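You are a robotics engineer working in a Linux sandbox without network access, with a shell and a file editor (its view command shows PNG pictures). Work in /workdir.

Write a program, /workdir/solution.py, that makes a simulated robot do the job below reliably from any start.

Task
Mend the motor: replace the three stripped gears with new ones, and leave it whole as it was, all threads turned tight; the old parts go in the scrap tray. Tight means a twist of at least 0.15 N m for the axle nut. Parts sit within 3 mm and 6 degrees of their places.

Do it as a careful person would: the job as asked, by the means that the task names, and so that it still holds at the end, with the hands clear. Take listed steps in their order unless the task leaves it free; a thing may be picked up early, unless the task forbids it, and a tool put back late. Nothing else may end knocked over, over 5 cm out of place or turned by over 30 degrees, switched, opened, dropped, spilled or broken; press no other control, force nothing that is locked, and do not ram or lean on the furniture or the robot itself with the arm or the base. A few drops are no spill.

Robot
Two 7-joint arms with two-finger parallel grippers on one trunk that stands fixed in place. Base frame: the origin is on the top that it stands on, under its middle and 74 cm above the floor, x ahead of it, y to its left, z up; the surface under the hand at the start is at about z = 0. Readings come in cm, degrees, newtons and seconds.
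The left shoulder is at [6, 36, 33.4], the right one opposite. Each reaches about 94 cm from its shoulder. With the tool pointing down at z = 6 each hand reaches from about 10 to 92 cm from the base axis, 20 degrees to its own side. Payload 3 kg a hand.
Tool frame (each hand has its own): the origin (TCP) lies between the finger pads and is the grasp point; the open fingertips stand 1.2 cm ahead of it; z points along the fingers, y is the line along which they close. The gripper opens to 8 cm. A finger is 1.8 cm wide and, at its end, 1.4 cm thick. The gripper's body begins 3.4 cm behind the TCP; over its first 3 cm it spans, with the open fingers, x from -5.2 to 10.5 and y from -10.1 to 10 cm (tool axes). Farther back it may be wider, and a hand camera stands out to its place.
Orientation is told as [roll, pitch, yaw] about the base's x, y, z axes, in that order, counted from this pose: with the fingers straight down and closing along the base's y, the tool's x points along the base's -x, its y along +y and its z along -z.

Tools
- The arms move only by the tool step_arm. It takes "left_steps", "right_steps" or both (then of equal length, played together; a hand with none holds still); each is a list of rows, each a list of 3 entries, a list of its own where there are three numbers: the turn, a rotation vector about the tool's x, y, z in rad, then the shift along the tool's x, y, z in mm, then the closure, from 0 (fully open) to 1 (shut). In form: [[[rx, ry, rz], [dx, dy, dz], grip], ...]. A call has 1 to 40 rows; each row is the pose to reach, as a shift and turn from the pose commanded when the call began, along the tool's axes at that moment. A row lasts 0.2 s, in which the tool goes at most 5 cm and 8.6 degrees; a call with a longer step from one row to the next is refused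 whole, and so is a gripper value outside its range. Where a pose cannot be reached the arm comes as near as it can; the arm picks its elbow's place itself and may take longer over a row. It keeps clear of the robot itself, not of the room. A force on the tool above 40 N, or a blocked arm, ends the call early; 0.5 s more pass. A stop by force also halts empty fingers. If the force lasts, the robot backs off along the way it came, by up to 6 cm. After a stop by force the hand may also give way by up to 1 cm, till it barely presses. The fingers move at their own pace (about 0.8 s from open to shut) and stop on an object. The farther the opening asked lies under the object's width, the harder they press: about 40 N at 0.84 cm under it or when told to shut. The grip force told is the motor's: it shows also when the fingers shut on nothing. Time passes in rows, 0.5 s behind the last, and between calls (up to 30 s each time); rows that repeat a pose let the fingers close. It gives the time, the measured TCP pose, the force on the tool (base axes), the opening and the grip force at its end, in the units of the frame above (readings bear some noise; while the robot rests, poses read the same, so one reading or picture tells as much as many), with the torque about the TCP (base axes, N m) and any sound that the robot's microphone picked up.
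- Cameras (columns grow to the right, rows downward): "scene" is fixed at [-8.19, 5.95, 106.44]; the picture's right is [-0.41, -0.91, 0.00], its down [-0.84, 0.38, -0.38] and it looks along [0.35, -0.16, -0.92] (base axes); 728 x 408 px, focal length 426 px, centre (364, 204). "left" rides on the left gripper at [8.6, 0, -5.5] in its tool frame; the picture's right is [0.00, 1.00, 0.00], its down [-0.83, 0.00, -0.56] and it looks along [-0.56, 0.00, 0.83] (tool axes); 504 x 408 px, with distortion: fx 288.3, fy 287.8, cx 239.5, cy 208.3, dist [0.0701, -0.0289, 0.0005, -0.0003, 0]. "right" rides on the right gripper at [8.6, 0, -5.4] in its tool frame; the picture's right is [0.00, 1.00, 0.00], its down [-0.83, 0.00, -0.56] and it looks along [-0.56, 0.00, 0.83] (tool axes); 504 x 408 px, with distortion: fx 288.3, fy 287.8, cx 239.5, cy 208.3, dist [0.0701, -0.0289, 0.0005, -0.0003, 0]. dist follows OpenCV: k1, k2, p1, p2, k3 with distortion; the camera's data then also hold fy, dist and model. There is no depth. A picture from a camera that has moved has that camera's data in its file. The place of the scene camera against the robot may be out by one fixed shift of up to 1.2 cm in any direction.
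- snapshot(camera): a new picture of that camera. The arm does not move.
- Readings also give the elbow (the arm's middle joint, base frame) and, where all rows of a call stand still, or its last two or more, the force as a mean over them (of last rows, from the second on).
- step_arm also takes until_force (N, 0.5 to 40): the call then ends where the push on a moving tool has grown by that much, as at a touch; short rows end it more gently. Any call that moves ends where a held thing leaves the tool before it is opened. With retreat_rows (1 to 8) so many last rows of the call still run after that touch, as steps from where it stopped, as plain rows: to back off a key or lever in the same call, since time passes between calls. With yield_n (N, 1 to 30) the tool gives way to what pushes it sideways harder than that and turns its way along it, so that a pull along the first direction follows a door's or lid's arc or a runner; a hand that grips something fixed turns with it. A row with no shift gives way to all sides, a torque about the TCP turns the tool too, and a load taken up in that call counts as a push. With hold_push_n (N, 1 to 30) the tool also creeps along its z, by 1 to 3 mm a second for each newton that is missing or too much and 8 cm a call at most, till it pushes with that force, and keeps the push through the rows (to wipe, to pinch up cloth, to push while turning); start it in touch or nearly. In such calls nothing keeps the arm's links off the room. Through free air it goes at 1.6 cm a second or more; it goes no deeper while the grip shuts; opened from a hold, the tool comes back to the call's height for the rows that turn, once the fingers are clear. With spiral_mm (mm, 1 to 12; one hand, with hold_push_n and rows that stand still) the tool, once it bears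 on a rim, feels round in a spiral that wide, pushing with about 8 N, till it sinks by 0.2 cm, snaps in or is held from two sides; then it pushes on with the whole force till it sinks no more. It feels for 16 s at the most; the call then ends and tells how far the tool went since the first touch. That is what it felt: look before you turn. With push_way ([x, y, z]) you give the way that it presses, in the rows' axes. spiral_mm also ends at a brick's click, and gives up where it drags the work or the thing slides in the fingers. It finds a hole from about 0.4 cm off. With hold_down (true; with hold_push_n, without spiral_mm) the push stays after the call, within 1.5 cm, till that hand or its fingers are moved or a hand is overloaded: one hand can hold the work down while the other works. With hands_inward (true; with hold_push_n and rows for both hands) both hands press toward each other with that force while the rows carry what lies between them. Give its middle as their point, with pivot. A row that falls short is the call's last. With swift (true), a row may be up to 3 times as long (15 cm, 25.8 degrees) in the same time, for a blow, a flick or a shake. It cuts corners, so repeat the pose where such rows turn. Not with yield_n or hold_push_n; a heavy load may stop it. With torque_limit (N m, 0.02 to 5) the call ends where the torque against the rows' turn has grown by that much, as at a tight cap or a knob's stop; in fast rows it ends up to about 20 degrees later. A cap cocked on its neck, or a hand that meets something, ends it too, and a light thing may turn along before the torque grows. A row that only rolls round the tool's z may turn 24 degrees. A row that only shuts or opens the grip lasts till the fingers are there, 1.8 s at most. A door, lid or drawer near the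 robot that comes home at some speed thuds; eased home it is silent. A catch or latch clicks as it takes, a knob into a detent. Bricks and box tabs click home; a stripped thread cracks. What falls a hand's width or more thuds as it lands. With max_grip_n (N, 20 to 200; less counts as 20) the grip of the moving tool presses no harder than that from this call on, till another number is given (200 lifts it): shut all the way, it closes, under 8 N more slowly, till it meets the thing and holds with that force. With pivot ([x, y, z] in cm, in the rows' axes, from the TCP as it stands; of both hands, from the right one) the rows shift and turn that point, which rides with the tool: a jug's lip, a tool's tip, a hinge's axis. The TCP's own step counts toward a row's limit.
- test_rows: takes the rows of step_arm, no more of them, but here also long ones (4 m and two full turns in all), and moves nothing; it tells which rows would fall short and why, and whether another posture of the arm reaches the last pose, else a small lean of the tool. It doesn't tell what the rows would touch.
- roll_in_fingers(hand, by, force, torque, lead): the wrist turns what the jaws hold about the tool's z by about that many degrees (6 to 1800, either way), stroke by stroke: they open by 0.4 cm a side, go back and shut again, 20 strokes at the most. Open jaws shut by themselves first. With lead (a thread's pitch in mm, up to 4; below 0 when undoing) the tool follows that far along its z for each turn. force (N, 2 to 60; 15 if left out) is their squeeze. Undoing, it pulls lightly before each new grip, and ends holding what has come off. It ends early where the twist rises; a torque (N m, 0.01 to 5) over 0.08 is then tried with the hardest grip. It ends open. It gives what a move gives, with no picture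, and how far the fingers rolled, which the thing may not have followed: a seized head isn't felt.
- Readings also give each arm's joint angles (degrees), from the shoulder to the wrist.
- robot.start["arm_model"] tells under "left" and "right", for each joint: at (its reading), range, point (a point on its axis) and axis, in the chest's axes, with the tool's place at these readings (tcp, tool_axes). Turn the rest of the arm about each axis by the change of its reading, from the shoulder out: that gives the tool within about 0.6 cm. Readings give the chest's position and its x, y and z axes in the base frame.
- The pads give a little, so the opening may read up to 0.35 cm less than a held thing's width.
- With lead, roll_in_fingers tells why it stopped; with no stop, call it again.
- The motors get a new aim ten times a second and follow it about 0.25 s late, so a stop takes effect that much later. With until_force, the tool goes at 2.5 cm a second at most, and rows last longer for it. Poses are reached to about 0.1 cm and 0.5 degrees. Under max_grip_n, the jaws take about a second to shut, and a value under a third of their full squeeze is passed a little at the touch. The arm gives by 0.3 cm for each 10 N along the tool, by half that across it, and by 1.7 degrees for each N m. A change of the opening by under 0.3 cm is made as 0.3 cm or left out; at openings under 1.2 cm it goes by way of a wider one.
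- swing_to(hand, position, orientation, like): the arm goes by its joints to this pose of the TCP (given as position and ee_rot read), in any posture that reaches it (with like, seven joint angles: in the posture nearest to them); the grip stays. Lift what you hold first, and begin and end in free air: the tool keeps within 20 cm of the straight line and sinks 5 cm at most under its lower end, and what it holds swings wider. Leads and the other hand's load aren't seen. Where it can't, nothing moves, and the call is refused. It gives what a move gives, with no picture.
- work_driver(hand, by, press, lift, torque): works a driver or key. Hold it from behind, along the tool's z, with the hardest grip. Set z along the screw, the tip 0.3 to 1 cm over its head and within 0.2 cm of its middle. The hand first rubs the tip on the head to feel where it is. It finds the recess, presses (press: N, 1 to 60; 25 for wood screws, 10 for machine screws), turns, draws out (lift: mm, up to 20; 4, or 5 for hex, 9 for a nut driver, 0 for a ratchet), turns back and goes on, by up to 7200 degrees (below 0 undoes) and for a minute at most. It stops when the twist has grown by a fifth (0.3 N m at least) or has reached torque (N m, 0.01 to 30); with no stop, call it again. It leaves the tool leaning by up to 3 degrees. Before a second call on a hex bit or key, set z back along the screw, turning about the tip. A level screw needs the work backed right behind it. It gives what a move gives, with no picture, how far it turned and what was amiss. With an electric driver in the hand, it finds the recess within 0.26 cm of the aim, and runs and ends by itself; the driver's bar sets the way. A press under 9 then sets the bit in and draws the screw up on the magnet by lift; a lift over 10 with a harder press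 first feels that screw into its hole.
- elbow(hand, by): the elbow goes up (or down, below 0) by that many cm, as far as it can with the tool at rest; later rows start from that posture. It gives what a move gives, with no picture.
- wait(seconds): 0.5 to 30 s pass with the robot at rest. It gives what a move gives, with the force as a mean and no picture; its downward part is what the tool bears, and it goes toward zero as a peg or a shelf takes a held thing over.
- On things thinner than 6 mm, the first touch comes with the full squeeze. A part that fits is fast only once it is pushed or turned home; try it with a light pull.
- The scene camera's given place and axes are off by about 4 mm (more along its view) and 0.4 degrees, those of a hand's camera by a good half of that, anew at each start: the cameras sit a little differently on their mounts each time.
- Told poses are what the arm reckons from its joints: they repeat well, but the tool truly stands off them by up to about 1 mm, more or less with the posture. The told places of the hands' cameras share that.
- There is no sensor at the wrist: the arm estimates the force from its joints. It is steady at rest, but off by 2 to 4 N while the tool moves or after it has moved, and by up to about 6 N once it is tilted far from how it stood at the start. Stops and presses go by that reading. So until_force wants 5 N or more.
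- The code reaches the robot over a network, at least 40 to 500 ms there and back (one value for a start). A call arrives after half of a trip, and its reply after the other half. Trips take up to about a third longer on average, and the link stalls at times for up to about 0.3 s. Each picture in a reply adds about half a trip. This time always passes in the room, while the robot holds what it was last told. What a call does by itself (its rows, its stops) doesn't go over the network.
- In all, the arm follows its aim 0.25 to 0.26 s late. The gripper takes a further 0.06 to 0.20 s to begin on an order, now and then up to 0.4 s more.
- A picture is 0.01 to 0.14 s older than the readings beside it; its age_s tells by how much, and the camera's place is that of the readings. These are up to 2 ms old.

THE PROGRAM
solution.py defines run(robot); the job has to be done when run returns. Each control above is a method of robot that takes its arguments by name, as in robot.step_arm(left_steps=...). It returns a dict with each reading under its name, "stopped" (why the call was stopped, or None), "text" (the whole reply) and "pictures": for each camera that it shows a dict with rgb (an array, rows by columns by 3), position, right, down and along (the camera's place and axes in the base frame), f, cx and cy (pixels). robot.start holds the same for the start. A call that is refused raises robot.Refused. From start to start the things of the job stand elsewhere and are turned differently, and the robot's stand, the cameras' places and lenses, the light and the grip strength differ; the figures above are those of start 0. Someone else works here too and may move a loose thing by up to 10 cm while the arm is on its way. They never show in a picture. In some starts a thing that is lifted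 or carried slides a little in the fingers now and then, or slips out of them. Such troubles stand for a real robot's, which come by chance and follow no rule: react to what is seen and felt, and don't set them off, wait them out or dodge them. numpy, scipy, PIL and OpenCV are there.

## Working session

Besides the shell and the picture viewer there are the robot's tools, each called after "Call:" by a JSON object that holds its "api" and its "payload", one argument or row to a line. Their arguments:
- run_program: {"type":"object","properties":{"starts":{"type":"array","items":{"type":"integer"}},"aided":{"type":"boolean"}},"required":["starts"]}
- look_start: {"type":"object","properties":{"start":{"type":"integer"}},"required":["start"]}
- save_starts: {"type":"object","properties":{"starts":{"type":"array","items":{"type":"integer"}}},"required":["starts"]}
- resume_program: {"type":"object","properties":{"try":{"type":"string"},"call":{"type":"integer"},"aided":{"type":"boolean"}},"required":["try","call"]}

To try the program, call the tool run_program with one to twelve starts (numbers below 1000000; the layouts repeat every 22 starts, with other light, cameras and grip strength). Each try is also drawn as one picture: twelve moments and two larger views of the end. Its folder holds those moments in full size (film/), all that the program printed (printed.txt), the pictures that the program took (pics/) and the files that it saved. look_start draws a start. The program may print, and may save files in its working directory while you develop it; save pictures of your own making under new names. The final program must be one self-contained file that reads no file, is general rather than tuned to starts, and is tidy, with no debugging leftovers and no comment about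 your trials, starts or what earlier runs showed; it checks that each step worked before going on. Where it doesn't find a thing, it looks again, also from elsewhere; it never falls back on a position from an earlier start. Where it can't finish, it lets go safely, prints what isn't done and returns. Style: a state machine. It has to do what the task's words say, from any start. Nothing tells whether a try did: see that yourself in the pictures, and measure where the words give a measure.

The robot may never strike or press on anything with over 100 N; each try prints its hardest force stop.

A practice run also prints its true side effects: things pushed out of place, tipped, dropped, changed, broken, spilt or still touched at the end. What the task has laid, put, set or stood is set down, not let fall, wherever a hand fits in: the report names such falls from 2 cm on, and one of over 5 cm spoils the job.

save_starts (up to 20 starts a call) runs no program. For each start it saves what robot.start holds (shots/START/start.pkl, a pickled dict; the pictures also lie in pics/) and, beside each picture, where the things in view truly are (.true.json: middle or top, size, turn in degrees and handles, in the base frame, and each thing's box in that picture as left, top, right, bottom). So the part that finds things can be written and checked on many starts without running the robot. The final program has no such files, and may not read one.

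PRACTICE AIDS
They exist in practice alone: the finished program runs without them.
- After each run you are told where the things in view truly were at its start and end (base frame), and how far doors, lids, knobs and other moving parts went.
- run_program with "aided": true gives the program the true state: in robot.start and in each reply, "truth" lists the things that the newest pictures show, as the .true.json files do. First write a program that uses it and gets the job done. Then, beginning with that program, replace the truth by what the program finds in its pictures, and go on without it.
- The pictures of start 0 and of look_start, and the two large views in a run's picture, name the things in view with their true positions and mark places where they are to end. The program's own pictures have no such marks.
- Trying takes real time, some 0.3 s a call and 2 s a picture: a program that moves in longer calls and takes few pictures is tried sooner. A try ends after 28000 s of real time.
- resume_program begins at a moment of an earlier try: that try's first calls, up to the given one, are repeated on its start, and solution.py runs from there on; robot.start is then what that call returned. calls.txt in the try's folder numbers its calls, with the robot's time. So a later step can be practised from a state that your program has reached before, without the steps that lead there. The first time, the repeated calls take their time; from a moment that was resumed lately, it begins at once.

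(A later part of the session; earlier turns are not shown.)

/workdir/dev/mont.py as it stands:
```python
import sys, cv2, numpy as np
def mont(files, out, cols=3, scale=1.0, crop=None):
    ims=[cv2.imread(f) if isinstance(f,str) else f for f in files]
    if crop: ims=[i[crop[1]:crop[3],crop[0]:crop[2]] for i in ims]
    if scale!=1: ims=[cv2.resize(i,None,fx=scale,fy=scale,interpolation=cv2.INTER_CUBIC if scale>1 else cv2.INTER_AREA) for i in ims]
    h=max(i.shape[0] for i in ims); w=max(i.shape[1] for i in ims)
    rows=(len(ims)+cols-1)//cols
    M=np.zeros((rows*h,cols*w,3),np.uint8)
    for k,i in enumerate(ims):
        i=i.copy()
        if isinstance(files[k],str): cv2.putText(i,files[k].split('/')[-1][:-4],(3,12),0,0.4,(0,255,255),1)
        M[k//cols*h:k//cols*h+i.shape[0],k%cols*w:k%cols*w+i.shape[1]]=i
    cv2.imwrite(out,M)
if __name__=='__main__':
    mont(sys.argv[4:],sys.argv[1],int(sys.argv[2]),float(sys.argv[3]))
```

```bash
cd /workdir; ls runs/045_start408 runs/045_start408/film; ls runs/045_start408/pics | wc -l; ls runs/045_start408/pics | tail -8; grep -n "roll_in" runs/045_start408/calls.txt | head -8 | cut -c1-220; sed -n 340,362p runs/045_start408/calls.txt | cut -c1-200; sed -n 88,104p runs/045_start410/calls.txt | cut -c1-200
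```

```text
runs/045_start408:
calls.txt
film
film.png
pics
printed.txt
solution.py

runs/045_start408/film:
00_0s.png
01_23s.png
02_51s.png
03_204s.png
04_279s.png
05_350s.png
06_459s.png
07_569s.png
08_702s.png
09_880s.png
10_1084s.png
11_1329s.png
128
389_left.json
389_left.png
393_left.json
393_left.png
400_left.json
400_left.png
405_left.json
405_left.png
40:40 131.1 s roll_in_fingers
41:41 203.6 s roll_in_fingers
42:42 233.8 s roll_in_fingers
375:375 790.5 s roll_in_fingers
376:376 792.5 s roll_in_fingers
377:377 794.6 s roll_in_fingers
378:378 796.7 s roll_in_fingers
379:379 798.8 s roll_in_fingers
340 717.7 s step_arm
341 719.3 s step_arm
342 720.2 s step_arm
343 720.3 s snapshot
344 721.6 s elbow
345 721.7 s test_rows
346 726.7 s step_arm
347 729.5 s step_arm
348 729.5 s snapshot
349 730.5 s step_arm
350 731.7 s step_arm
351 734.5 s step_arm
352 737.7 s step_arm
353 739.1 s step_arm
354 740.5 s step_arm
355 740.5 s snapshot
356 741.6 s elbow
357 741.8 s test_rows
358 746.0 s step_arm
359 746.1 s snapshot
360 749.8 s step_arm
361 752.0 s step_arm
362 752.1 s test_rows
88 322.3 s step_arm
89 322.3 s snapshot
90 324.3 s elbow
91 324.4 s test_rows
92 329.6 s step_arm
93 331.7 s step_arm
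94 331.8 s snapshot
95 333.9 s step_arm
96 336.1 s step_arm
97 338.8 s step_arm
98 339.8 s step_arm
99 341.2 s step_arm
100 341.3 s snapshot
101 342.0 s test_rows
102 346.9 s step_arm
103 348.9 s step_arm
104 349.0 s snapshot
```

View /workdir/runs/045_start409/film.png

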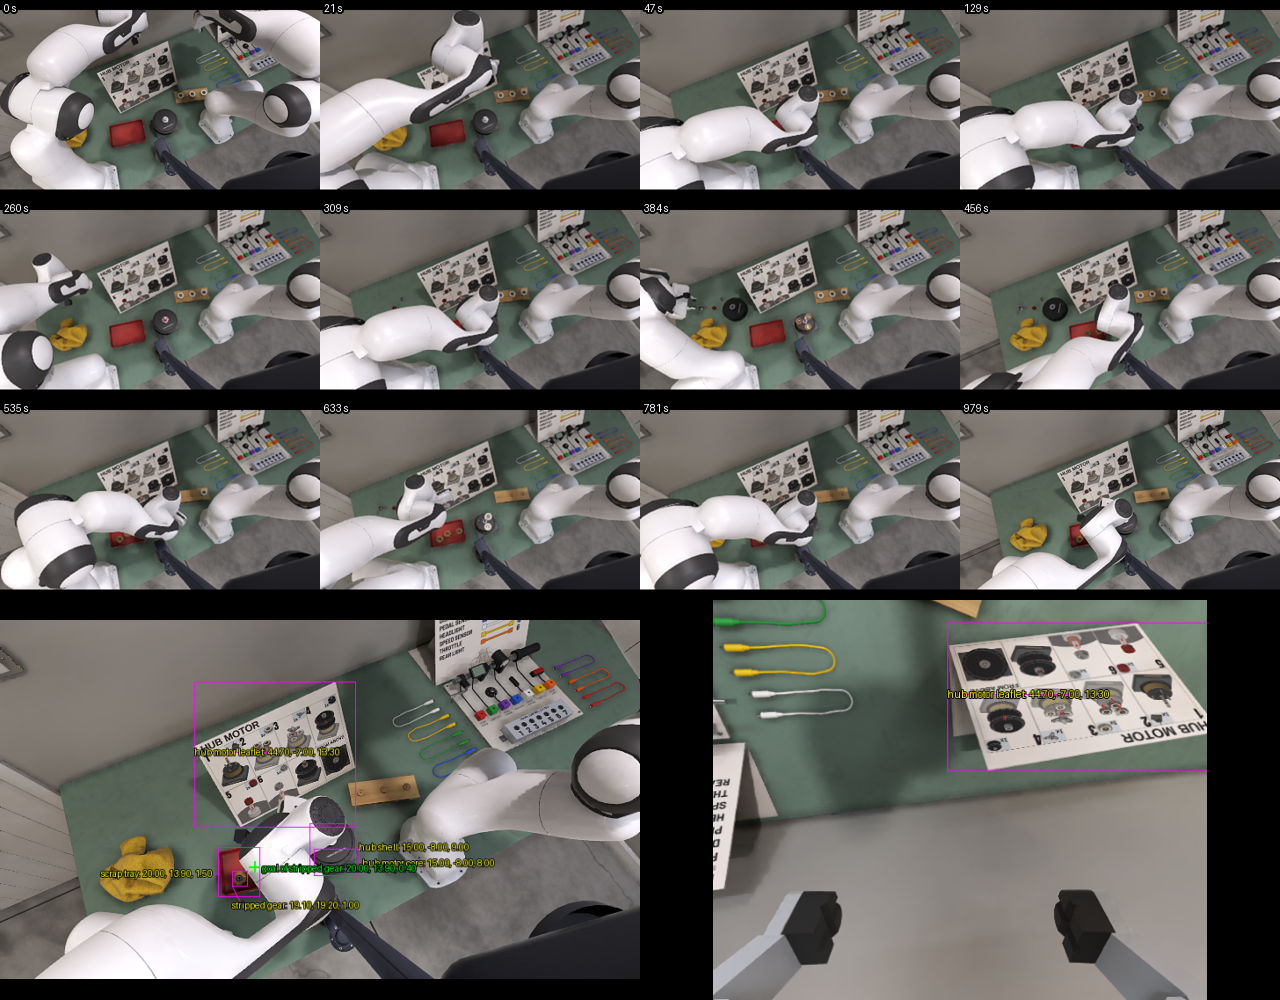

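```bash
cd /workdir; sed -n 362,392p runs/045_start408/calls.txt | tr '\n' ';'; echo; ls runs/045_start408/pics/*.png | tail -9; python dev/mont.py v/m.png 3 1 $(ls runs/045_start408/pics/*.png | tail -7 | head -4) $(ls runs/045_start409/pics/*.png | tail -2)
```

```text
362 752.1 s test_rows;363 753.3 s step_arm;364 754.9 s step_arm;365 755.9 s step_arm;366 755.9 s snapshot;367 757.3 s elbow;368 757.6 s test_rows;369 762.8 s step_arm;370 764.0 s step_arm;371 764.1 s snapshot;372 765.5 s step_arm;373 766.5 s step_arm;374 769.4 s step_arm;375 790.5 s roll_in_fingers;376 792.5 s roll_in_fingers;377 794.6 s roll_in_fingers;378 796.7 s roll_in_fingers;379 798.8 s roll_in_fingers;380 800.9 s roll_in_fingers;381 803.0 s roll_in_fingers;382 805.0 s roll_in_fingers;383 807.1 s roll_in_fingers;384 809.2 s roll_in_fingers;385 811.3 s roll_in_fingers;386 813.4 s roll_in_fingers;387 814.3 s step_arm;388 815.5 s step_arm;389 816.4 s elbow;390 816.5 s test_rows;391 819.5 s step_arm;392 820.3 s step_arm;
runs/045_start408/pics/357_left.png
runs/045_start408/pics/365_left.png
runs/045_start408/pics/369_left.png
runs/045_start408/pics/376_left.png
runs/045_start408/pics/381_left.png
runs/045_start408/pics/389_left.png
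runs/045_start408/pics/393_left.png
runs/045_start408/pics/400_left.png
runs/045_start408/pics/405_left.png
```

View /workdir/v/m.png

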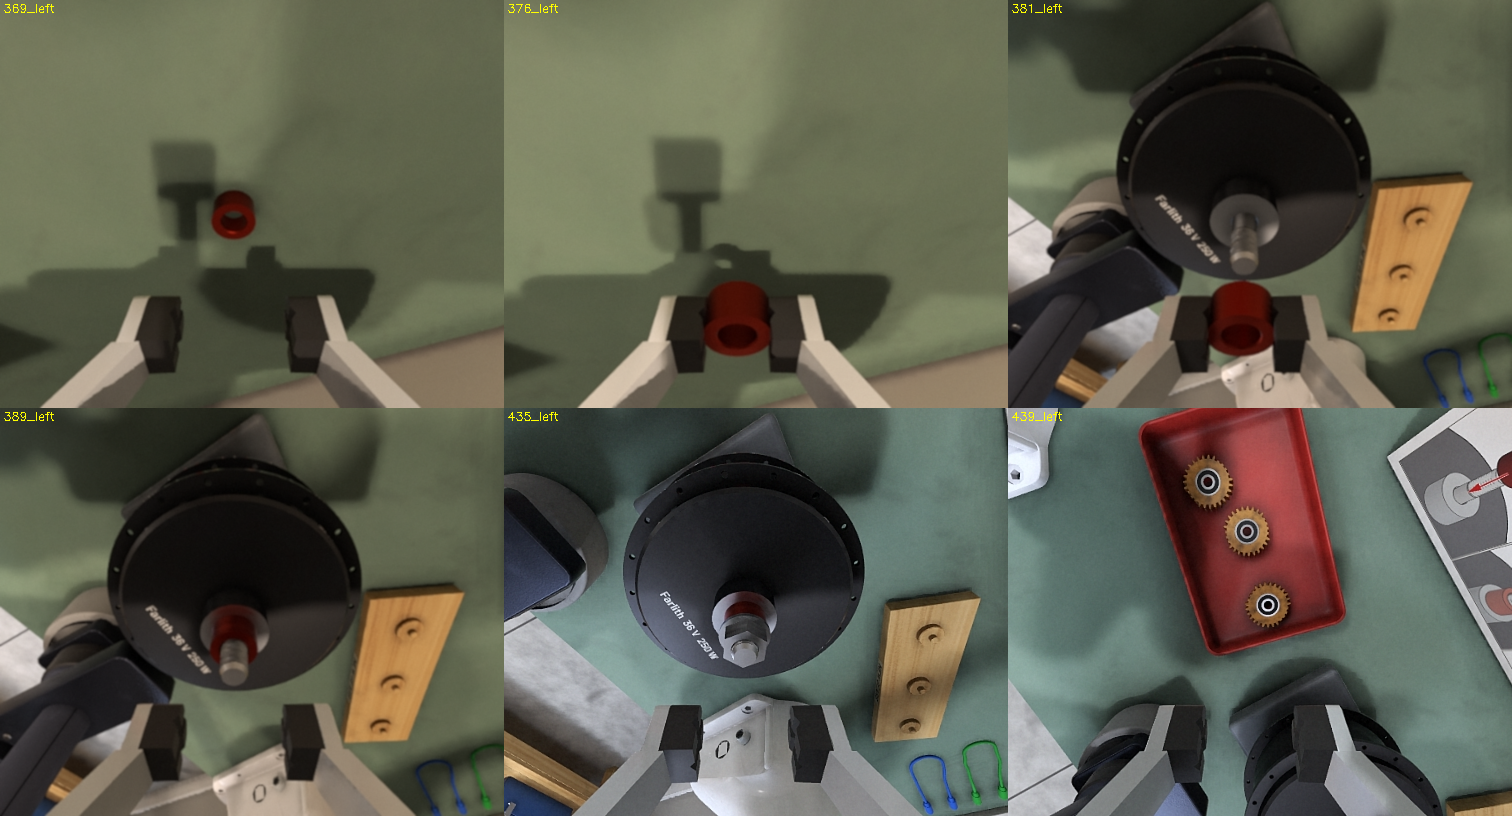

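```bash
cd /workdir && cat src/d_job.py
```

```text
# ---------------------------------------------------------------- the job

CRUISE = AXLE_TOP + 3.3      # height of the TCP that clears the axle with a small part in hand
LOOKOUT = 40.0               # height of the TCP for a wide view
HOVER = 6.0                  # of the TCP over a grip, for the last look
TRAY_HOVER = 12.0            # likewise over the tray, to see all of it
PATIENCE = 14                # setbacks, searches and second tries in one move before the job is given up
NUT_TORQUE = 0.3             # N m
MOST_TWIST = 70              # of the upper arm, past which raising the elbow no longer takes it back
FAR_OUT = 50                 # distance from the shoulder past which the forearm reaches over other things
LEANS = (-19, 45)            # the range of the hand's pitch with the fingertips at the table


@dataclass(eq=False)
class Part:
    kind: Kind
    pin: int = None             # which of the three pins a gear belongs on
    home: np.ndarray = None     # its pose in the motor
    pose: np.ndarray = None     # where it was last known to be
    in_motor: bool = True
    fallen: bool = False        # whether it came to lie there by a slip

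    @property
    def upright(self):
        return slant(frame(self.pose)) < 1


def grip_pose(kind, pose, yaw, lean):
    """The hand's pose on an upright part."""
    height = kind.grip_height + (0 if kind.lean else 0.25 * abs(np.sin(np.radians(lean))))
    return pose_at(pose[:2] + (0.12 * heading(yaw) if kind.lean else 0), pose[2] + height, yaw, lean)


class Job:
    """A state machine: each state is a method that returns the next one."""

    def __init__(self, robot):
        self.robot = robot
        self.arms = {name: Arm(robot, name) for name in SIDES}
        self.arm = self.arms['left']
        self.nut, self.spacer, self.shell, self.plate = (Part(kind) for kind in (NUT, SPACER, SHELL, PLATE))
        self.old = [Part(OLD_GEAR, pin) for pin in range(3)]
        self.new = [Part(NEW_GEAR, pin, in_motor=False) for pin in range(3)]
        covers = [self.nut, self.spacer, self.shell, self.plate]
        self.parts = covers + self.old + self.new
        self.moves = ([(part, self.set_aside) for part in covers] + [(part, self.scrap) for part in self.old]
                      + [(part, self.fit) for part in self.new + covers[::-1]])
        self.axle = self.leaflet = self.tray = self.pegs = self.bench = self.lettering = self.shell_spot = None
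        self.held = None        # the frame of the held part, seen from the hand
        self.grip = None        # the hand's pose for the coming grasp
        self.goal = None        # of the last travel
        self.setbacks, self.failed_goals = 0, []
        self.unchecked = list(self.old)

    def run(self):
        state = self.find_motor
        while state:
            state = self.attempt(state) if self.setbacks <= PATIENCE else self.give_up()

    def attempt(self, state):
        print('STATE', state.__name__, self.moves[0][0].kind.name if self.moves else '')  # dev
        try:
            return state()
        except (Setback, self.robot.Refused) as setback:
            print(f'{state.__name__}: {setback}')
            if isinstance(setback, Slipped) and self.held is not None:
                self.part.pose, self.held = pose_of(frame(self.arm.pose) @ self.held), None
                self.part.in_motor, self.part.fallen = False, True
            elif self.goal is not None:
                self.failed_goals.append(self.goal)
            self.setbacks += PATIENCE // 2 + 1 if isinstance(setback, Lost) else 1
            return self.recover

    @property
    def part(self):
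        return self.moves[0][0] if self.moves else None

    @property
    def destination(self):
        return self.moves[0][1]

    def move_done(self):
        self.moves.pop(0)
        self.setbacks, self.failed_goals = 0, []
        return self.next_move

    # ------------------------------------------------ getting about

    def obstacles(self):
        """For each known thing but the part in work, a function that gives the gap to it."""
        things = [post([2, 0], 6, 12), post([-1, 0], 3, 90)]
        things += [post(xy, radius, top) for xy in SHOULDERS.values() for radius, top in ((10.6, 14), (9.8, 45))]
        if self.bench is not None:
            things += [self.bench.wall, board_slab(self.pegs)]
        if self.leaflet is not None:
            things.append(leaflet_wedge(self.leaflet))
        if self.tray is not None:
            things.append(tray_walls(self.tray))
        if self.axle is not None:
            things += [post(self.axle, 7, SHELL.seat + SHELL_DECK - 0.3 if self.shell.in_motor else OLD_GEAR.seat - 0.3),
                       post(self.axle, 1.7, AXLE_TOP)]
        for part in self.parts:
            if part is not self.part and part.pose is not None:
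                kind, z = part.kind, part.pose[2]
                things += [post(part.pose, kind.radius, z + min(kind.height, SHELL_DECK) - 0.3), post(part.pose, 1.1, z + kind.height)]
        return things

    def gaps(self, points, poses):
        """The least gap to each obstacle as the hand, with these points on it, goes through the poses."""
        poses = np.atleast_2d(poses)
        placed = riding(points, poses)
        gaps = [gap(placed).min() for gap in [table_top, *self.obstacles()]]
        if self.leaflet is not None:
            gaps.append(leaflet_wedge(self.leaflet)(forearm_points(self.arm, poses)).min())
        return np.array(gaps)

    def clutter_gap(self, points, pose):
        placed = np.hstack([riding(points, pose[None]), forearm_points(self.arm, pose[None])])
        return self.bench.clutter(placed).min()

    def outline(self):
        """Points on the hand and on what it holds."""
        points = hand_points(max(self.arm.width, self.arm.opening))
        return points if self.held is None else np.vstack([points, carried(self.held, self.part.kind.rims())])

    def exposure(self, line):
        """For how far along a line the held part, if it slipped, would fall on or against the leaflet."""
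        if self.held is None:
            return 0.0
        track = np.array(line)[:, :3] * [1, 1, 0]
        near = 1 - leaflet_wedge(self.leaflet)(track[1:]) / (self.part.kind.radius + 6)
        return distance(track[1:], track[:-1]) @ np.clip(near, 0, 1)

    def routes(self, goal):
        """Clear ways to a pose, the best first: up, across by one corner at most, and down."""
        start, points = self.arm.pose, self.outline()
        wanted = np.minimum(2.5, self.gaps(points, [start, goal]) - 0.15)
        across = bearing(goal - start) + 90
        sides = (0, 180) if distance(start, goal) > 15 else range(0, 360, 60)
        asides = [np.zeros(2)] + [by * heading(across + side) for by in (4, 8, 13) for side in sides]
        options = []
        for height, aside in product(max(start[2], goal[2]) + np.array([0, 3, 6, 9, 12, 16, 20, 26]), asides):
            corners = start, (start + goal) / 2 + np.r_[aside, 0, 0, 0, 0], goal
            path = [*[self.arm.drawn_in(at_height(corner, height)) for corner in corners], goal]
            line = line_through([start, *path], step=1.5, turn=8)
            cost = height + 0.3 * np.linalg.norm(aside) + 3 * cramp(self.arm, line) + 0.6 * self.exposure(line)
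            options.append((cost, (path, line)))
        return (path for path, line in cheapest_first(options) if np.all(self.gaps(points, line) >= wanted))

    def way_to(self, goals, above):
        """The first of the goals that the arm can reach, and a path to so far above it.
        Goals like those that have led to a setback come last."""
        def failures(goal):
            return sum(np.all(abs(wrap(goal - failed)) < [2.5, 2.5, 2.5, 10, 10, 35]) for failed in self.failed_goals)
        for goal in sorted(goals, key=failures):
            for path in islice(self.routes(raised(goal, above(goal) if callable(above) else above)), 3):
                if self.arm.can_follow([*path, goal]):
                    return goal, path
        raise Setback('no way leads there')

    def travel(self, goals, above):
        """Goes to so far above one of the goals and returns that goal.
        Far out, the arm does not go down with its elbow rolled over, since the forearm would hang low."""
        arm, step = self.arm, 3.5 if self.held is None else 2.5
        if self.held is None and arm.twist > MOST_TWIST:
            arm.untwist()
        elif 12 < arm.twist <= MOST_TWIST:
            arm.raise_elbow()
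        for untwisted in (False, True):
            self.goal, path = self.way_to(goals, above)
            if distance(self.goal, arm.shoulder) < FAR_OUT:
                break
            arm.move(*path[:-1], step=step)
            path = path[-1:]
            if arm.twist <= MOST_TWIST:
                break
            if untwisted:
                raise Setback('the elbow rolls over on the way')
            print('ROLLED OVER', arm.joints)  # dev
            arm.untwist()
        arm.move(*path, step=step)
        return self.goal

    def look_from(self, xy, yaw, z=LOOKOUT):
        self.travel([pose_at(xy, z, option) for option in self.arm.yaws(np.array(xy), yaw)], 0)
        return View(self.arm)

    def viewpoints(self, point, aways, earlier=()):
        """The hand's poses that show a point from so far away and from another side than the earlier views, the best first."""
        arm, points, costs = self.arm, self.outline(), []
        yaws = [yaw for yaw in arm.yaws(point, 0, 30) if all(abs(wrap(yaw - other)) > 55 for other in earlier)]
        for away, lean, yaw, aside in product(aways, (0, 25), yaws, np.array([[0, 0], [-0.6, 0], [0, 0.5], [0, -0.5]])):
            pose = pose_at([0, 0], 0, yaw, lean)
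            pose[:3] = point - carried(frame(pose), np.r_[away * aside + [0.5, 0], -away])
            if self.gaps(points, pose).min() > 2:
                sight = np.linspace(carried(frame(pose), arm.camera_place), point, 60)
                sight = sight[np.linalg.norm(sight - point, axis=1) > 1.2]
                blocked = min(gap(sight).min() for gap in self.obstacles()) < -0.1
                effort = lean / 5 + abs(yaw - arm.pose[5]) / 40 + 3 * cramp(arm, pose)
                costs.append((away + effort + 6 * aside.any() + 20 * blocked, pose))
        return cheapest_first(costs)

    def look_at(self, point, aways, earlier=()):
        self.travel(self.viewpoints(point, aways, earlier)[:10], 0)
        return View(self.arm)

    def ranked(self, poses, points, handicap=lambda pose: 0):
        """The poses with enough room for the hand on its way down, the most comfortable first."""
        costs = []
        for pose in poses:
            line = [raised(pose, by) for by in np.linspace(0, HOVER, 4)]
            room = self.gaps(points, line).min()
            if room > 0.3:
                crowded = max(0, 1 - self.clutter_gap(points, pose)) if self.bench.room(pose) > 0 else 0
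                twist = abs(pose[5] - self.arm.easy_yaw(pose))
                cost = 4 * max(0, 2.5 - room) + crowded + 2 * cramp(self.arm, line) + twist / 120 + abs(pose[4]) / 6
                costs.append((cost + handicap(pose), pose))
        return cheapest_first(costs)

    def motor_grips(self, part):
        """The hand's poses on a part that sits in the motor, the best first."""
        kind, home = part.kind, part.home
        if part.pin is not None:
            wishes = [bearing(home[:2] - self.axle) + off for off in (0, 10, -10, 20, -20)]
        elif kind is PLATE:
            wishes = sorted(wrap(home[5] + 60 + np.array([0, 120, 240])), key=abs)
        else:
            wishes = -self.arm.side * np.array([120, 150, 180, 90])
        return [grip_pose(kind, home, yaw, kind.lean) for wish in wishes for yaw in self.arm.yaws(home, wish)]

    def bench_grips(self, part):
        """The hand's poses on a loose part, the best first."""
        kind, pose = part.kind, part.pose
        if not part.upright:
            return self.righting_grips(part)
        if kind is PLATE:
            yaws = self.arm.yaws(pose, pose[5] + 60, 120)
        elif kind is SHELL:
            yaws = [yaw for grip in self.motor_grips(part) for yaw in self.arm.yaws(pose, pose[5] + grip[5] - part.home[5])]
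        else:
            yaws = self.arm.yaws(pose, pose[5], 60 if kind is NUT else 15)
        points = hand_points(kind.width + 1.4)
        usual, leaning = ([grip_pose(kind, pose, yaw, lean) for lean in leans for yaw in yaws]
                          for leans in ([kind.lean], [lean for lean in (0, 15, 30, *LEANS) if abs(lean - kind.lean) > 5]))
        askew = [turned(grip, by) for grip in usual + leaning for by in (-15, 15)] if kind is NUT else []
        return [grip for grips in (usual, leaning, askew) for grip in self.ranked(grips, points)[:10]]

    def righting_grips(self, part):
        """The hand's poses on a part that has tipped, first those from which a turn of the wrist brings it nearest to upright."""
        kind, matrix = part.kind, frame(part.pose)
        place = carried(matrix, np.array([0, 0, kind.grip_height if slant(matrix) < 45 else kind.height / 2]))
        place[2] = max(place[2], max(kind.lowest(part.pose), 0) + 1.5)
        pitches = np.array([frame(pose_at(place, 0, 0, pitch))[2, :3] for pitch in np.linspace(*LEANS, 33)])

        def handicap(grip):
            up = matrix[:3, 2] @ frame(grip)[:3, :3]
            return np.degrees(np.arccos(np.clip(pitches @ up, -1, 1)).min()) / 2 + 20 * abs(up[1])

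        grips = [pose_at(place, place[2] + 0.004 * abs(lean), yaw, lean)
                 for lean in (0, 15, 30, *LEANS) for yaw in self.arm.yaws(place, bearing(matrix[:3, 2]), 15)]
        return self.ranked(grips, hand_points(kind.width + 1.8), handicap)[:25]

    def parking(self, part):
        """Spots on the bare table for a part, each with a yaw of the hand, the best first."""
        arm, kind = self.arm, part.kind
        spots = np.stack(np.meshgrid(np.arange(20, 70, 2.0), np.arange(-70, 71, 2.0), [0.5]), -1).reshape(-1, 3)
        around = np.min([gap(spots) for gap in [self.bench.room, *self.obstacles()]], 0) - kind.radius
        if self.shell.in_motor and part is not self.shell:
            around = np.minimum(around, distance(spots, self.shell_spot) - SHELL.radius - kind.radius - 1)
        usable = (around > 1.2) & (abs(distance(spots, arm.shoulder) - 45) < 17)
        points, found = hand_points(kind.width + 1.4), []
        for spot, free in zip(spots[usable], around[usable]):
            hemmed_in = 1.5 * max(0, 17 - leaflet_wedge(self.leaflet)(spot)) + 2.5 * max(0, 17 - self.bench.wall(spot))
            cost = distance(spot, self.axle) + hemmed_in + max(0, 5 - free)
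            for turn in (-60, -30, 0, 30, 60) if kind.lean else (0, 45, 90):
                hand = grip_pose(kind, pose_at(spot, 0), bearing(spot[:2] - arm.shoulder) - arm.side * turn, kind.lean)
                room = min(free, self.gaps(points, hand)[1:].min(), self.clutter_gap(points, hand) + 0.5)
< truncated lines 279-565 >
...(self):
        arm, part, kind = self.arm, self.part, self.part.kind
        self.held = np.linalg.inv(frame(arm.pose)) @ frame(part.pose)
        unscrewed = kind is NUT and part.in_motor
        rise = AXLE_TOP + 1.5 - part.pose[2] if part.in_motor else 5
        part.in_motor = False
        arm.move(raised(arm.pose, 2.5), step=0.5)
        arm.move(raised(arm.pose, max(rise - 2.5, 0.5)), step=1.5)
        if unscrewed:
            arm.unwind()
        return self.carry

    def carry(self):
        """A part that sits badly in the fingers is laid down and taken anew."""
        known = self.measure_held()
        roll, pitch = self.hand_with_yaw(self.axle, 0, 0)[3:5] - [0, self.part.kind.lean]
        least, most = self.part.kind.leeway
        if not known or self.destination == self.fit and not (least < pitch < most and abs(roll) < min(most, 8)):
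            self.setbacks += 1
            return self.set_aside
        return self.destination

    # ------------------------------------------------ states: placing a part

    def hand_for(self, pose, yaw_near):
        """The hand's pose that puts the held part at a pose."""
        return pose_of(frame(pose) @ np.linalg.inv(self.held), yaw_near)

    def hand_with_yaw(self, xy, z, yaw):
        """The hand's pose, near a yaw, that holds the part level at a place."""
        up = self.held[:3, 2]
        hand = np.r_[0, 0, 0, np.degrees(np.arctan2([up[1], -up[0]], [max(up[2], 0.5), up[2]])), yaw]
        hand[:3] = np.r_[xy[:2], z] - (frame(hand) @ self.held)[:3, 3]
        return hand

    def setting_down(self, xy, z, yaw, tip=0.0):
        """The hand's pose with the part on a surface, as near to level, or to the given tip, as the hand can lean."""
        hand = self.hand_with_yaw(xy, z, yaw)
        hand[3:5] = np.clip(hand[3:5] + [0, tip], [-8, LEANS[0] - 1], [8, LEANS[1] + 1])
        low = self.outline()
        return raised(hand, z - carried(frame(hand), low[low[:, 2] < 3])[:, 2].min())

    def put_down(self, pose, slack=0.3):
        """Lowers the part till it touches, no more than the slack too early, and lets go."""
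        self.arm.move(raised(pose, 3.4), step=1.5)
        self.arm.feel_to(raised(pose, 1.0), step=0.3)
        for _ in range(2):
            self.arm.feel_to(raised(pose, -0.5), step=0.12, force=6)
            if self.arm.pose[2] < pose[2] + slack:
                return self.let_go(HOVER)
        raise Setback('something lies in the way')

    def let_go(self, rise):
        arm, part = self.arm, self.part
        part.pose, part.fallen, self.held = pose_of(frame(arm.pose) @ self.held), False, None
        arm.set_opening(part.kind.opening)
        arm.move(raised(arm.pose, rise), step=1.5)

    def parking_poses(self):
        """The hand's poses that lay the held part on the table, the best first.
        Where the hand has to lean for that, they leave it room to take the part anew with the opposite lean."""
        spots, points = self.parking(self.part), self.outline()
        poses = [self.setting_down(spot, 0, yaw) for spot, yaw in spots[:30:3]]
        if not poses or abs(poses[0][4] - self.part.kind.lean) <= 5:
            return poses

        def handicap(pose):
            regrip = pose_at(pose, pose[2], pose[5], sum(LEANS) - pose[4])
            room = min(self.gaps(points, regrip)[1:].min(), self.clutter_gap(points, regrip) + 1.5)
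            return distance(pose, spots[0][0]) / 8 + 3 * max(0, 2.5 - room) + cramp(self.arm, regrip)

        poses = [self.setting_down(spot, 0, yaw) for spot, _ in spots[:90:5] for yaw in self.arm.yaws(spot, 0, 30)]
        return self.ranked(poses, points, handicap)[:20]

    def set_aside(self):
        part = self.part
        yaw = self.travel(self.parking_poses(), HOVER)[5]
        spot = pose_of(frame(self.arm.pose) @ self.held)
        slack = 0.3 if self.measure_held() else 3
        self.put_down(self.setting_down(spot, 0, yaw), slack)
        seen = self.sightings(View(self.arm), part, at_height(part.pose, 0), 3) if slant(frame(part.pose)) < 12 else None
        if not seen:
            return self.search
        part.pose = seen[0]
        return self.move_done if self.destination == self.set_aside else self.next_move

    @property
    def scrapped(self):
        return [gear for gear in self.old if not gear.in_motor and gear is not self.part]

    def look_at_tray(self):
        """A view of the whole tray. If the tray has been moved, what it holds has gone along."""
        view = self.look_at(self.tray[:3], (22, 30, 38))
        found = locate(view, NEAR_TRAY, self.tray, 12, turn=45)
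        before, self.tray = self.tray, found[0][1] if found else self.tray
        print('  . TRAY', found[:1], before)  # dev
        if distance(self.tray, before) > 1.2 or abs(self.tray[5] - before[5]) > 6:
            print('TRAY MOVED', self.tray)  # dev
            for gear in self.scrapped:
                gear.pose = moved_along(gear.pose, before, self.tray)
        return view

    def scrap_poses(self):
        """The hand's poses that lay the held gear on the tray's floor, then those that lay it on another gear."""
        arm, points = self.arm, hand_points(OLD_GEAR.opening)
        spots = [carried(frame(self.tray), np.array([along, across, TRAY_FLOOR]))
                 for along in np.linspace(-6.9, 6.9, 7) for across in np.linspace(-3.4, 3.4, 5)]
        spots = [spot for spot in spots if all(distance(spot, gear.pose) > 4.7 for gear in self.scrapped)]
        stacks = [gear.pose[:3] + [0, 0, OLD_GEAR.height] for gear in self.scrapped
                  if gear.upright and sum(distance(gear.pose, other.pose) < 2 for other in self.scrapped) == 1]
        poses = []
        for places in (sorted(spots, key=lambda spot: -distance(spot, arm.shoulder))[:12], stacks):
            options = [self.setting_down(place, place[2], yaw, tip)
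                       for place in places for yaw in arm.yaws(place, 0, 15) for tip in (0, 12, 24, 36)]
            options = [pose for pose in options if cramp(arm, [pose, raised(pose, TRAY_HOVER)]) < 2.5]
            poses += self.ranked(options, points)[:12]
        return poses

    def scrap(self):
        arm, part = self.arm, self.part
        if self.setbacks:
            self.look_at_tray()
        pose = self.travel(self.scrap_poses(), TRAY_HOVER)
        if not self.setbacks and not tray_floor_round(View(arm), (frame(pose) @ self.held)[:2, 3]):
            raise Setback('the tray is not seen in its place')
        self.put_down(pose)
        stacked = any(distance(part.pose, gear.pose) < 2 for gear in self.scrapped)
        view = View(arm)
        seen = locate(view, SHAPES[OLD_GEAR], pose_at(part.pose, TRAY_FLOOR + stacked * OLD_GEAR.height), 2.5)
        if not seen:
            return self.search
        part.pose = seen[0][1]
        if not tray_floor_round(view, part.pose):
            raise Setback('the gear does not lie in the tray')
        return self.move_done

    def seat_pose(self, yaw):
        """The hand's pose, near a yaw, that holds the part in its place in the motor."""
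        kind, home = self.part.kind, self.part.home
        hand = self.hand_with_yaw(home, kind.seat, yaw)
        if kind in (NUT, SPACER):
            return hand
        natural = pose_of(frame(hand) @ self.held)[5]
        turn = wrap(home[5] - natural, 360 if kind is SHELL else SHAPES[kind].period)
        return self.hand_for(pose_at(home, kind.seat, natural + turn), yaw + turn)

    def fit(self):
        arm, part, kind = self.arm, self.part, self.part.kind
        goal = self.travel([self.seat_pose(grip[5]) for grip in self.motor_grips(part)], AXLE_TOP + 1.8 - kind.seat)
        if not self.measure_held():
            raise Setback('the part is not seen in the fingers')
        goal = self.seat_pose(goal[5])
        entry = raised(goal, kind.entry - kind.seat)
        arm.move(raised(entry, 1.2), step=1.5)
        arm.move(raised(entry, 0.4), step=0.4)
        for force in (7, 10):
            arm.feel_to(raised(entry, -0.6), step=0.1, force=force)
            if arm.pose[2] < entry[2] - (0.15 if kind is NUT else 0.35):
                break
            print('AGAIN', kind.name, arm.pose - entry)  # dev
        else:
            print('SPIRAL', kind.name, arm.pose - entry)  # dev
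            arm.feel_round(3)
            if arm.pose[2] > entry[2] - 0.15:
                raise Setback('the bore does not find its post')
        if kind is NUT:
            return self.screw_on
        self.push_home(goal)
        print('  . FIT', kind.name, arm.pose - goal)  # dev
        part.in_motor = True
        self.let_go(CRUISE - arm.pose[2])
        return self.check_seat

    def push_home(self, goal):
        """Slides the part down its post. Where it catches, the hand feels round; where it is keyed, the hand twists."""
        arm, kind = self.arm, self.part.kind
        twists = [sign * by * (1.7 if kind is NEW_GEAR else 1) for by in (1, 2, 3, 4) for sign in (1, -1)]
        twist = 0
        for _ in range(10):
            arm.feel_to(raised(turned(goal, twist), -0.1), step=0.2, force=10)
            short = arm.pose[2] - goal[2]
            if short < 0.35:
                return
            if abs(short - kind.keyed) > 0.25:
                print('CAUGHT', kind.name, arm.pose - goal)  # dev
                arm.feel_round(2)
                if arm.pose[2] - goal[2] < 0.35 or arm.pose[2] - goal[2] > short - 0.1:
                    break
            elif twists:
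                twist = twists.pop(0)
                print('TWIST', kind.name, twist, arm.pose - goal)  # dev
                arm.move(raised(arm.pose, 0.3), at_height(turned(goal, twist), arm.pose[2] + 0.4), step=0.2)
        if arm.pose[2] > goal[2] + 0.55:
            raise Setback('it does not go home')

    def screw_on(self):
        arm, nut = self.arm, self.nut
        self.held, nut.in_motor = None, True
        for _ in range(12):
            stop = arm.roll(1080, torque=NUT_TORQUE)
            print('  . ROLL', stop, arm.pose[2])  # dev
            if 'twist' in stop:
                break
        nut.pose = pose_at(self.axle, arm.pose[2] - NUT.grip_height)
        arm.opening = NUT.opening
        arm.move(at_height(arm.pose, CRUISE + 1), step=1.5)
        arm.unwind()
        if 'twist' not in stop:
            raise Setback('the nut does not come tight')
        return self.check_seat

    def check_seat(self):
        part = self.part
        for turn in (0, 40, -40, 80):
            yaw = self.arm.pose[5] if not turn else -120 * self.arm.side + turn
            upright = not turn and abs(self.arm.pose[4]) < 20
            seen = self.seen_in_motor(part, None if upright else self.look_from(self.axle, yaw, CRUISE + 1))
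            if seen is not None:
                print('  . SEAT', part.kind.name, seen - part.home)  # dev
                part.pose = seen
                if self.sits(part, seen):
                    return self.move_done
        if seen is None:
            part.in_motor = False
            return self.search
        raise Setback('it does not sit in its place')

    # ------------------------------------------------ states: setbacks and the end

    def rise_clear(self):
        """Goes straight up, leaning away from the robot's nearer base where that is in the way."""
        arm = self.arm
        below = arm.pose[2] - pose_of(frame(arm.pose) @ self.held)[2] if self.held is not None else 1.5
        height = AXLE_TOP + 1.8 + below if self.axle is None or distance(arm.pose, self.axle) < 12 else HOVER + 2 + below
        if arm.pose[2] > height:
            return
        base = min(SHOULDERS.values(), key=lambda xy: distance(xy, arm.pose))
        starts = [leaned(arm.pose, bearing(arm.pose[:2] - base), by) for by in (0, 6, 12)]
        paths = [[start, arm.drawn_in(at_height(start, height))] for start in starts]
        arm.move(*next(filter(arm.can_follow, paths), paths[0]), step=1.0)

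    def free_hand(self):
        """Lets go of what the fingers have shut on in vain, and goes up."""
        if self.held is None and self.arm.opening == 0:
            self.arm.set_opening(self.part.kind.opening)
        self.rise_clear()

    def recover(self):
        arm = self.arm
        View(arm)  # dev
        at_pins = (self.moves and self.part.kind in (PLATE, OLD_GEAR, NEW_GEAR)
                   and distance(arm.pose, self.axle) < 5 and arm.pose[2] < AXLE_TOP)
        self.free_hand()
        if arm.twist > MOST_TWIST or self.setbacks % 4 == 3:
            arm.untwist()
        return self.check_motor if at_pins and self.part.home is not None else self.resume

    def check_motor(self):
        """Measures the open motor anew, since a part that binds on a pin can drag it along."""
        before = pose_at(self.axle, 0, self.plate.home[5])
        after = open_motor([self.look_from(self.axle, yaw * self.arm.side, CRUISE + 3.5) for yaw in (-30, -210)], before)
        if after is not None and distance(after, before) > 0.2:
            print('MOTOR MOVED', after - before)  # dev
            self.axle = after[:2]
            for part in self.parts:
                part.home = moved_along(part.home, before, after)
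                part.pose = moved_along(part.pose, before, after) if part.in_motor else part.pose
        return self.resume

    def resume(self):
        if self.held is not None:
            return self.carry
        return self.search if self.shell_spot is not None and self.moves and not self.part.in_motor else self.next_move

    def give_up(self):
        """Puts down what the hand holds and withdraws."""
        self.attempt(self.free_hand)
        if self.held is not None:
            self.attempt(self.set_aside)
        self.attempt(self.withdraw)
        print('Not done:', ', '.join(f'{move.__name__} {part.kind.name}' for part, move in self.moves) or 'the last check')
        return None

    def withdraw(self):
        if self.held is not None:
            self.arm.feel_to(raised(self.arm.pose, -carried(frame(self.arm.pose), self.outline())[:, 2].min()))
            self.let_go(HOVER)
        self.arm.move(self.arm.drawn_in(at_height(self.arm.pose, max(self.arm.pose[2], CRUISE + 5))))

    def finish(self):
        """Looks once more whether the old gears still lie in the tray, and leaves the hand clear of everything."""
        view = self.look_at_tray() if self.unchecked else None
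        while self.unchecked:
            gear = self.unchecked.pop()
            top = carried(frame(gear.pose), SHAPES[OLD_GEAR].face)
            if (view.coloured('red', top) + view.coloured('table', top)).mean() > 0.6:
                print('RECHECK', gear.pose)  # dev
                self.moves = [(gear, self.scrap)]
                return self.search
        self.withdraw()
        print('The motor is mended.')
        return None


def run(robot):
    Job(robot).run()
```

```bash
cd /workdir && cat runs/045_start408/printed.txt | head -40; grep -n "roll_in" runs/045_start408/calls.txt | head -20; ls runs/045_start408/pics | tail -40 | head -40; cat runs/045_start410/printed.txt
```

```text
screw_on: the nut does not come tight
unscrew: the nut does not come off
unscrew: the nut does not come off
unscrew: the nut does not come off
unscrew: the nut does not come off
unscrew: the nut does not come off
unscrew: the nut does not come off
unscrew: the nut does not come off
unscrew: the nut does not come off
unscrew: the nut does not come off
unscrew: the nut does not come off
unscrew: the nut does not come off
unscrew: the nut does not come off
unscrew: the nut does not come off
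unscrew: the nut does not come off
Not done: fit axle nut
40:40 131.1 s roll_in_fingers
41:41 203.6 s roll_in_fingers
42:42 233.8 s roll_in_fingers
375:375 790.5 s roll_in_fingers
376:376 792.5 s roll_in_fingers
377:377 794.6 s roll_in_fingers
378:378 796.7 s roll_in_fingers
379:379 798.8 s roll_in_fingers
380:380 800.9 s roll_in_fingers
381:381 803.0 s roll_in_fingers
382:382 805.0 s roll_in_fingers
383:383 807.1 s roll_in_fingers
384:384 809.2 s roll_in_fingers
385:385 811.3 s roll_in_fingers
386:386 813.4 s roll_in_fingers
395:395 825.5 s roll_in_fingers
396:396 827.6 s roll_in_fingers
397:397 829.7 s roll_in_fingers
398:398 831.8 s roll_in_fingers
399:399 833.9 s roll_in_fingers
284_left.json
284_left.png
289_left.json
289_left.png
296_left.json
296_left.png
301_left.json
301_left.png
311_left.json
311_left.png
317_left.json
317_left.png
325_left.json
325_left.png
330_left.json
330_left.png
340_left.json
340_left.png
345_left.json
345_left.png
352_left.json
352_left.png
357_left.json
357_left.png
365_left.json
365_left.png
369_left.json
369_left.png
376_left.json
376_left.png
381_left.json
381_left.png
389_left.json
389_left.png
393_left.json
393_left.png
400_left.json
400_left.png
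405_left.json
405_left.png
set_aside: no way leads there
set_aside: no way leads there
set_aside: no way leads there
set_aside: no way leads there
set_aside: no way leads there
set_aside: no way leads there
set_aside: no way leads there
set_aside: no way leads there
set_aside: no way leads there
set_aside: no way leads there
set_aside: no way leads there
set_aside: no way leads there
set_aside: no way leads there
set_aside: no way leads there
set_aside: no way leads there
set_aside: no way leads there
Not done: set_aside retaining plate, scrap stripped gear, scrap stripped gear, scrap stripped gear, fit new gear, fit new gear, fit new gear, fit retaining plate, fit hub shell, fit spacer, fit axle nut
```

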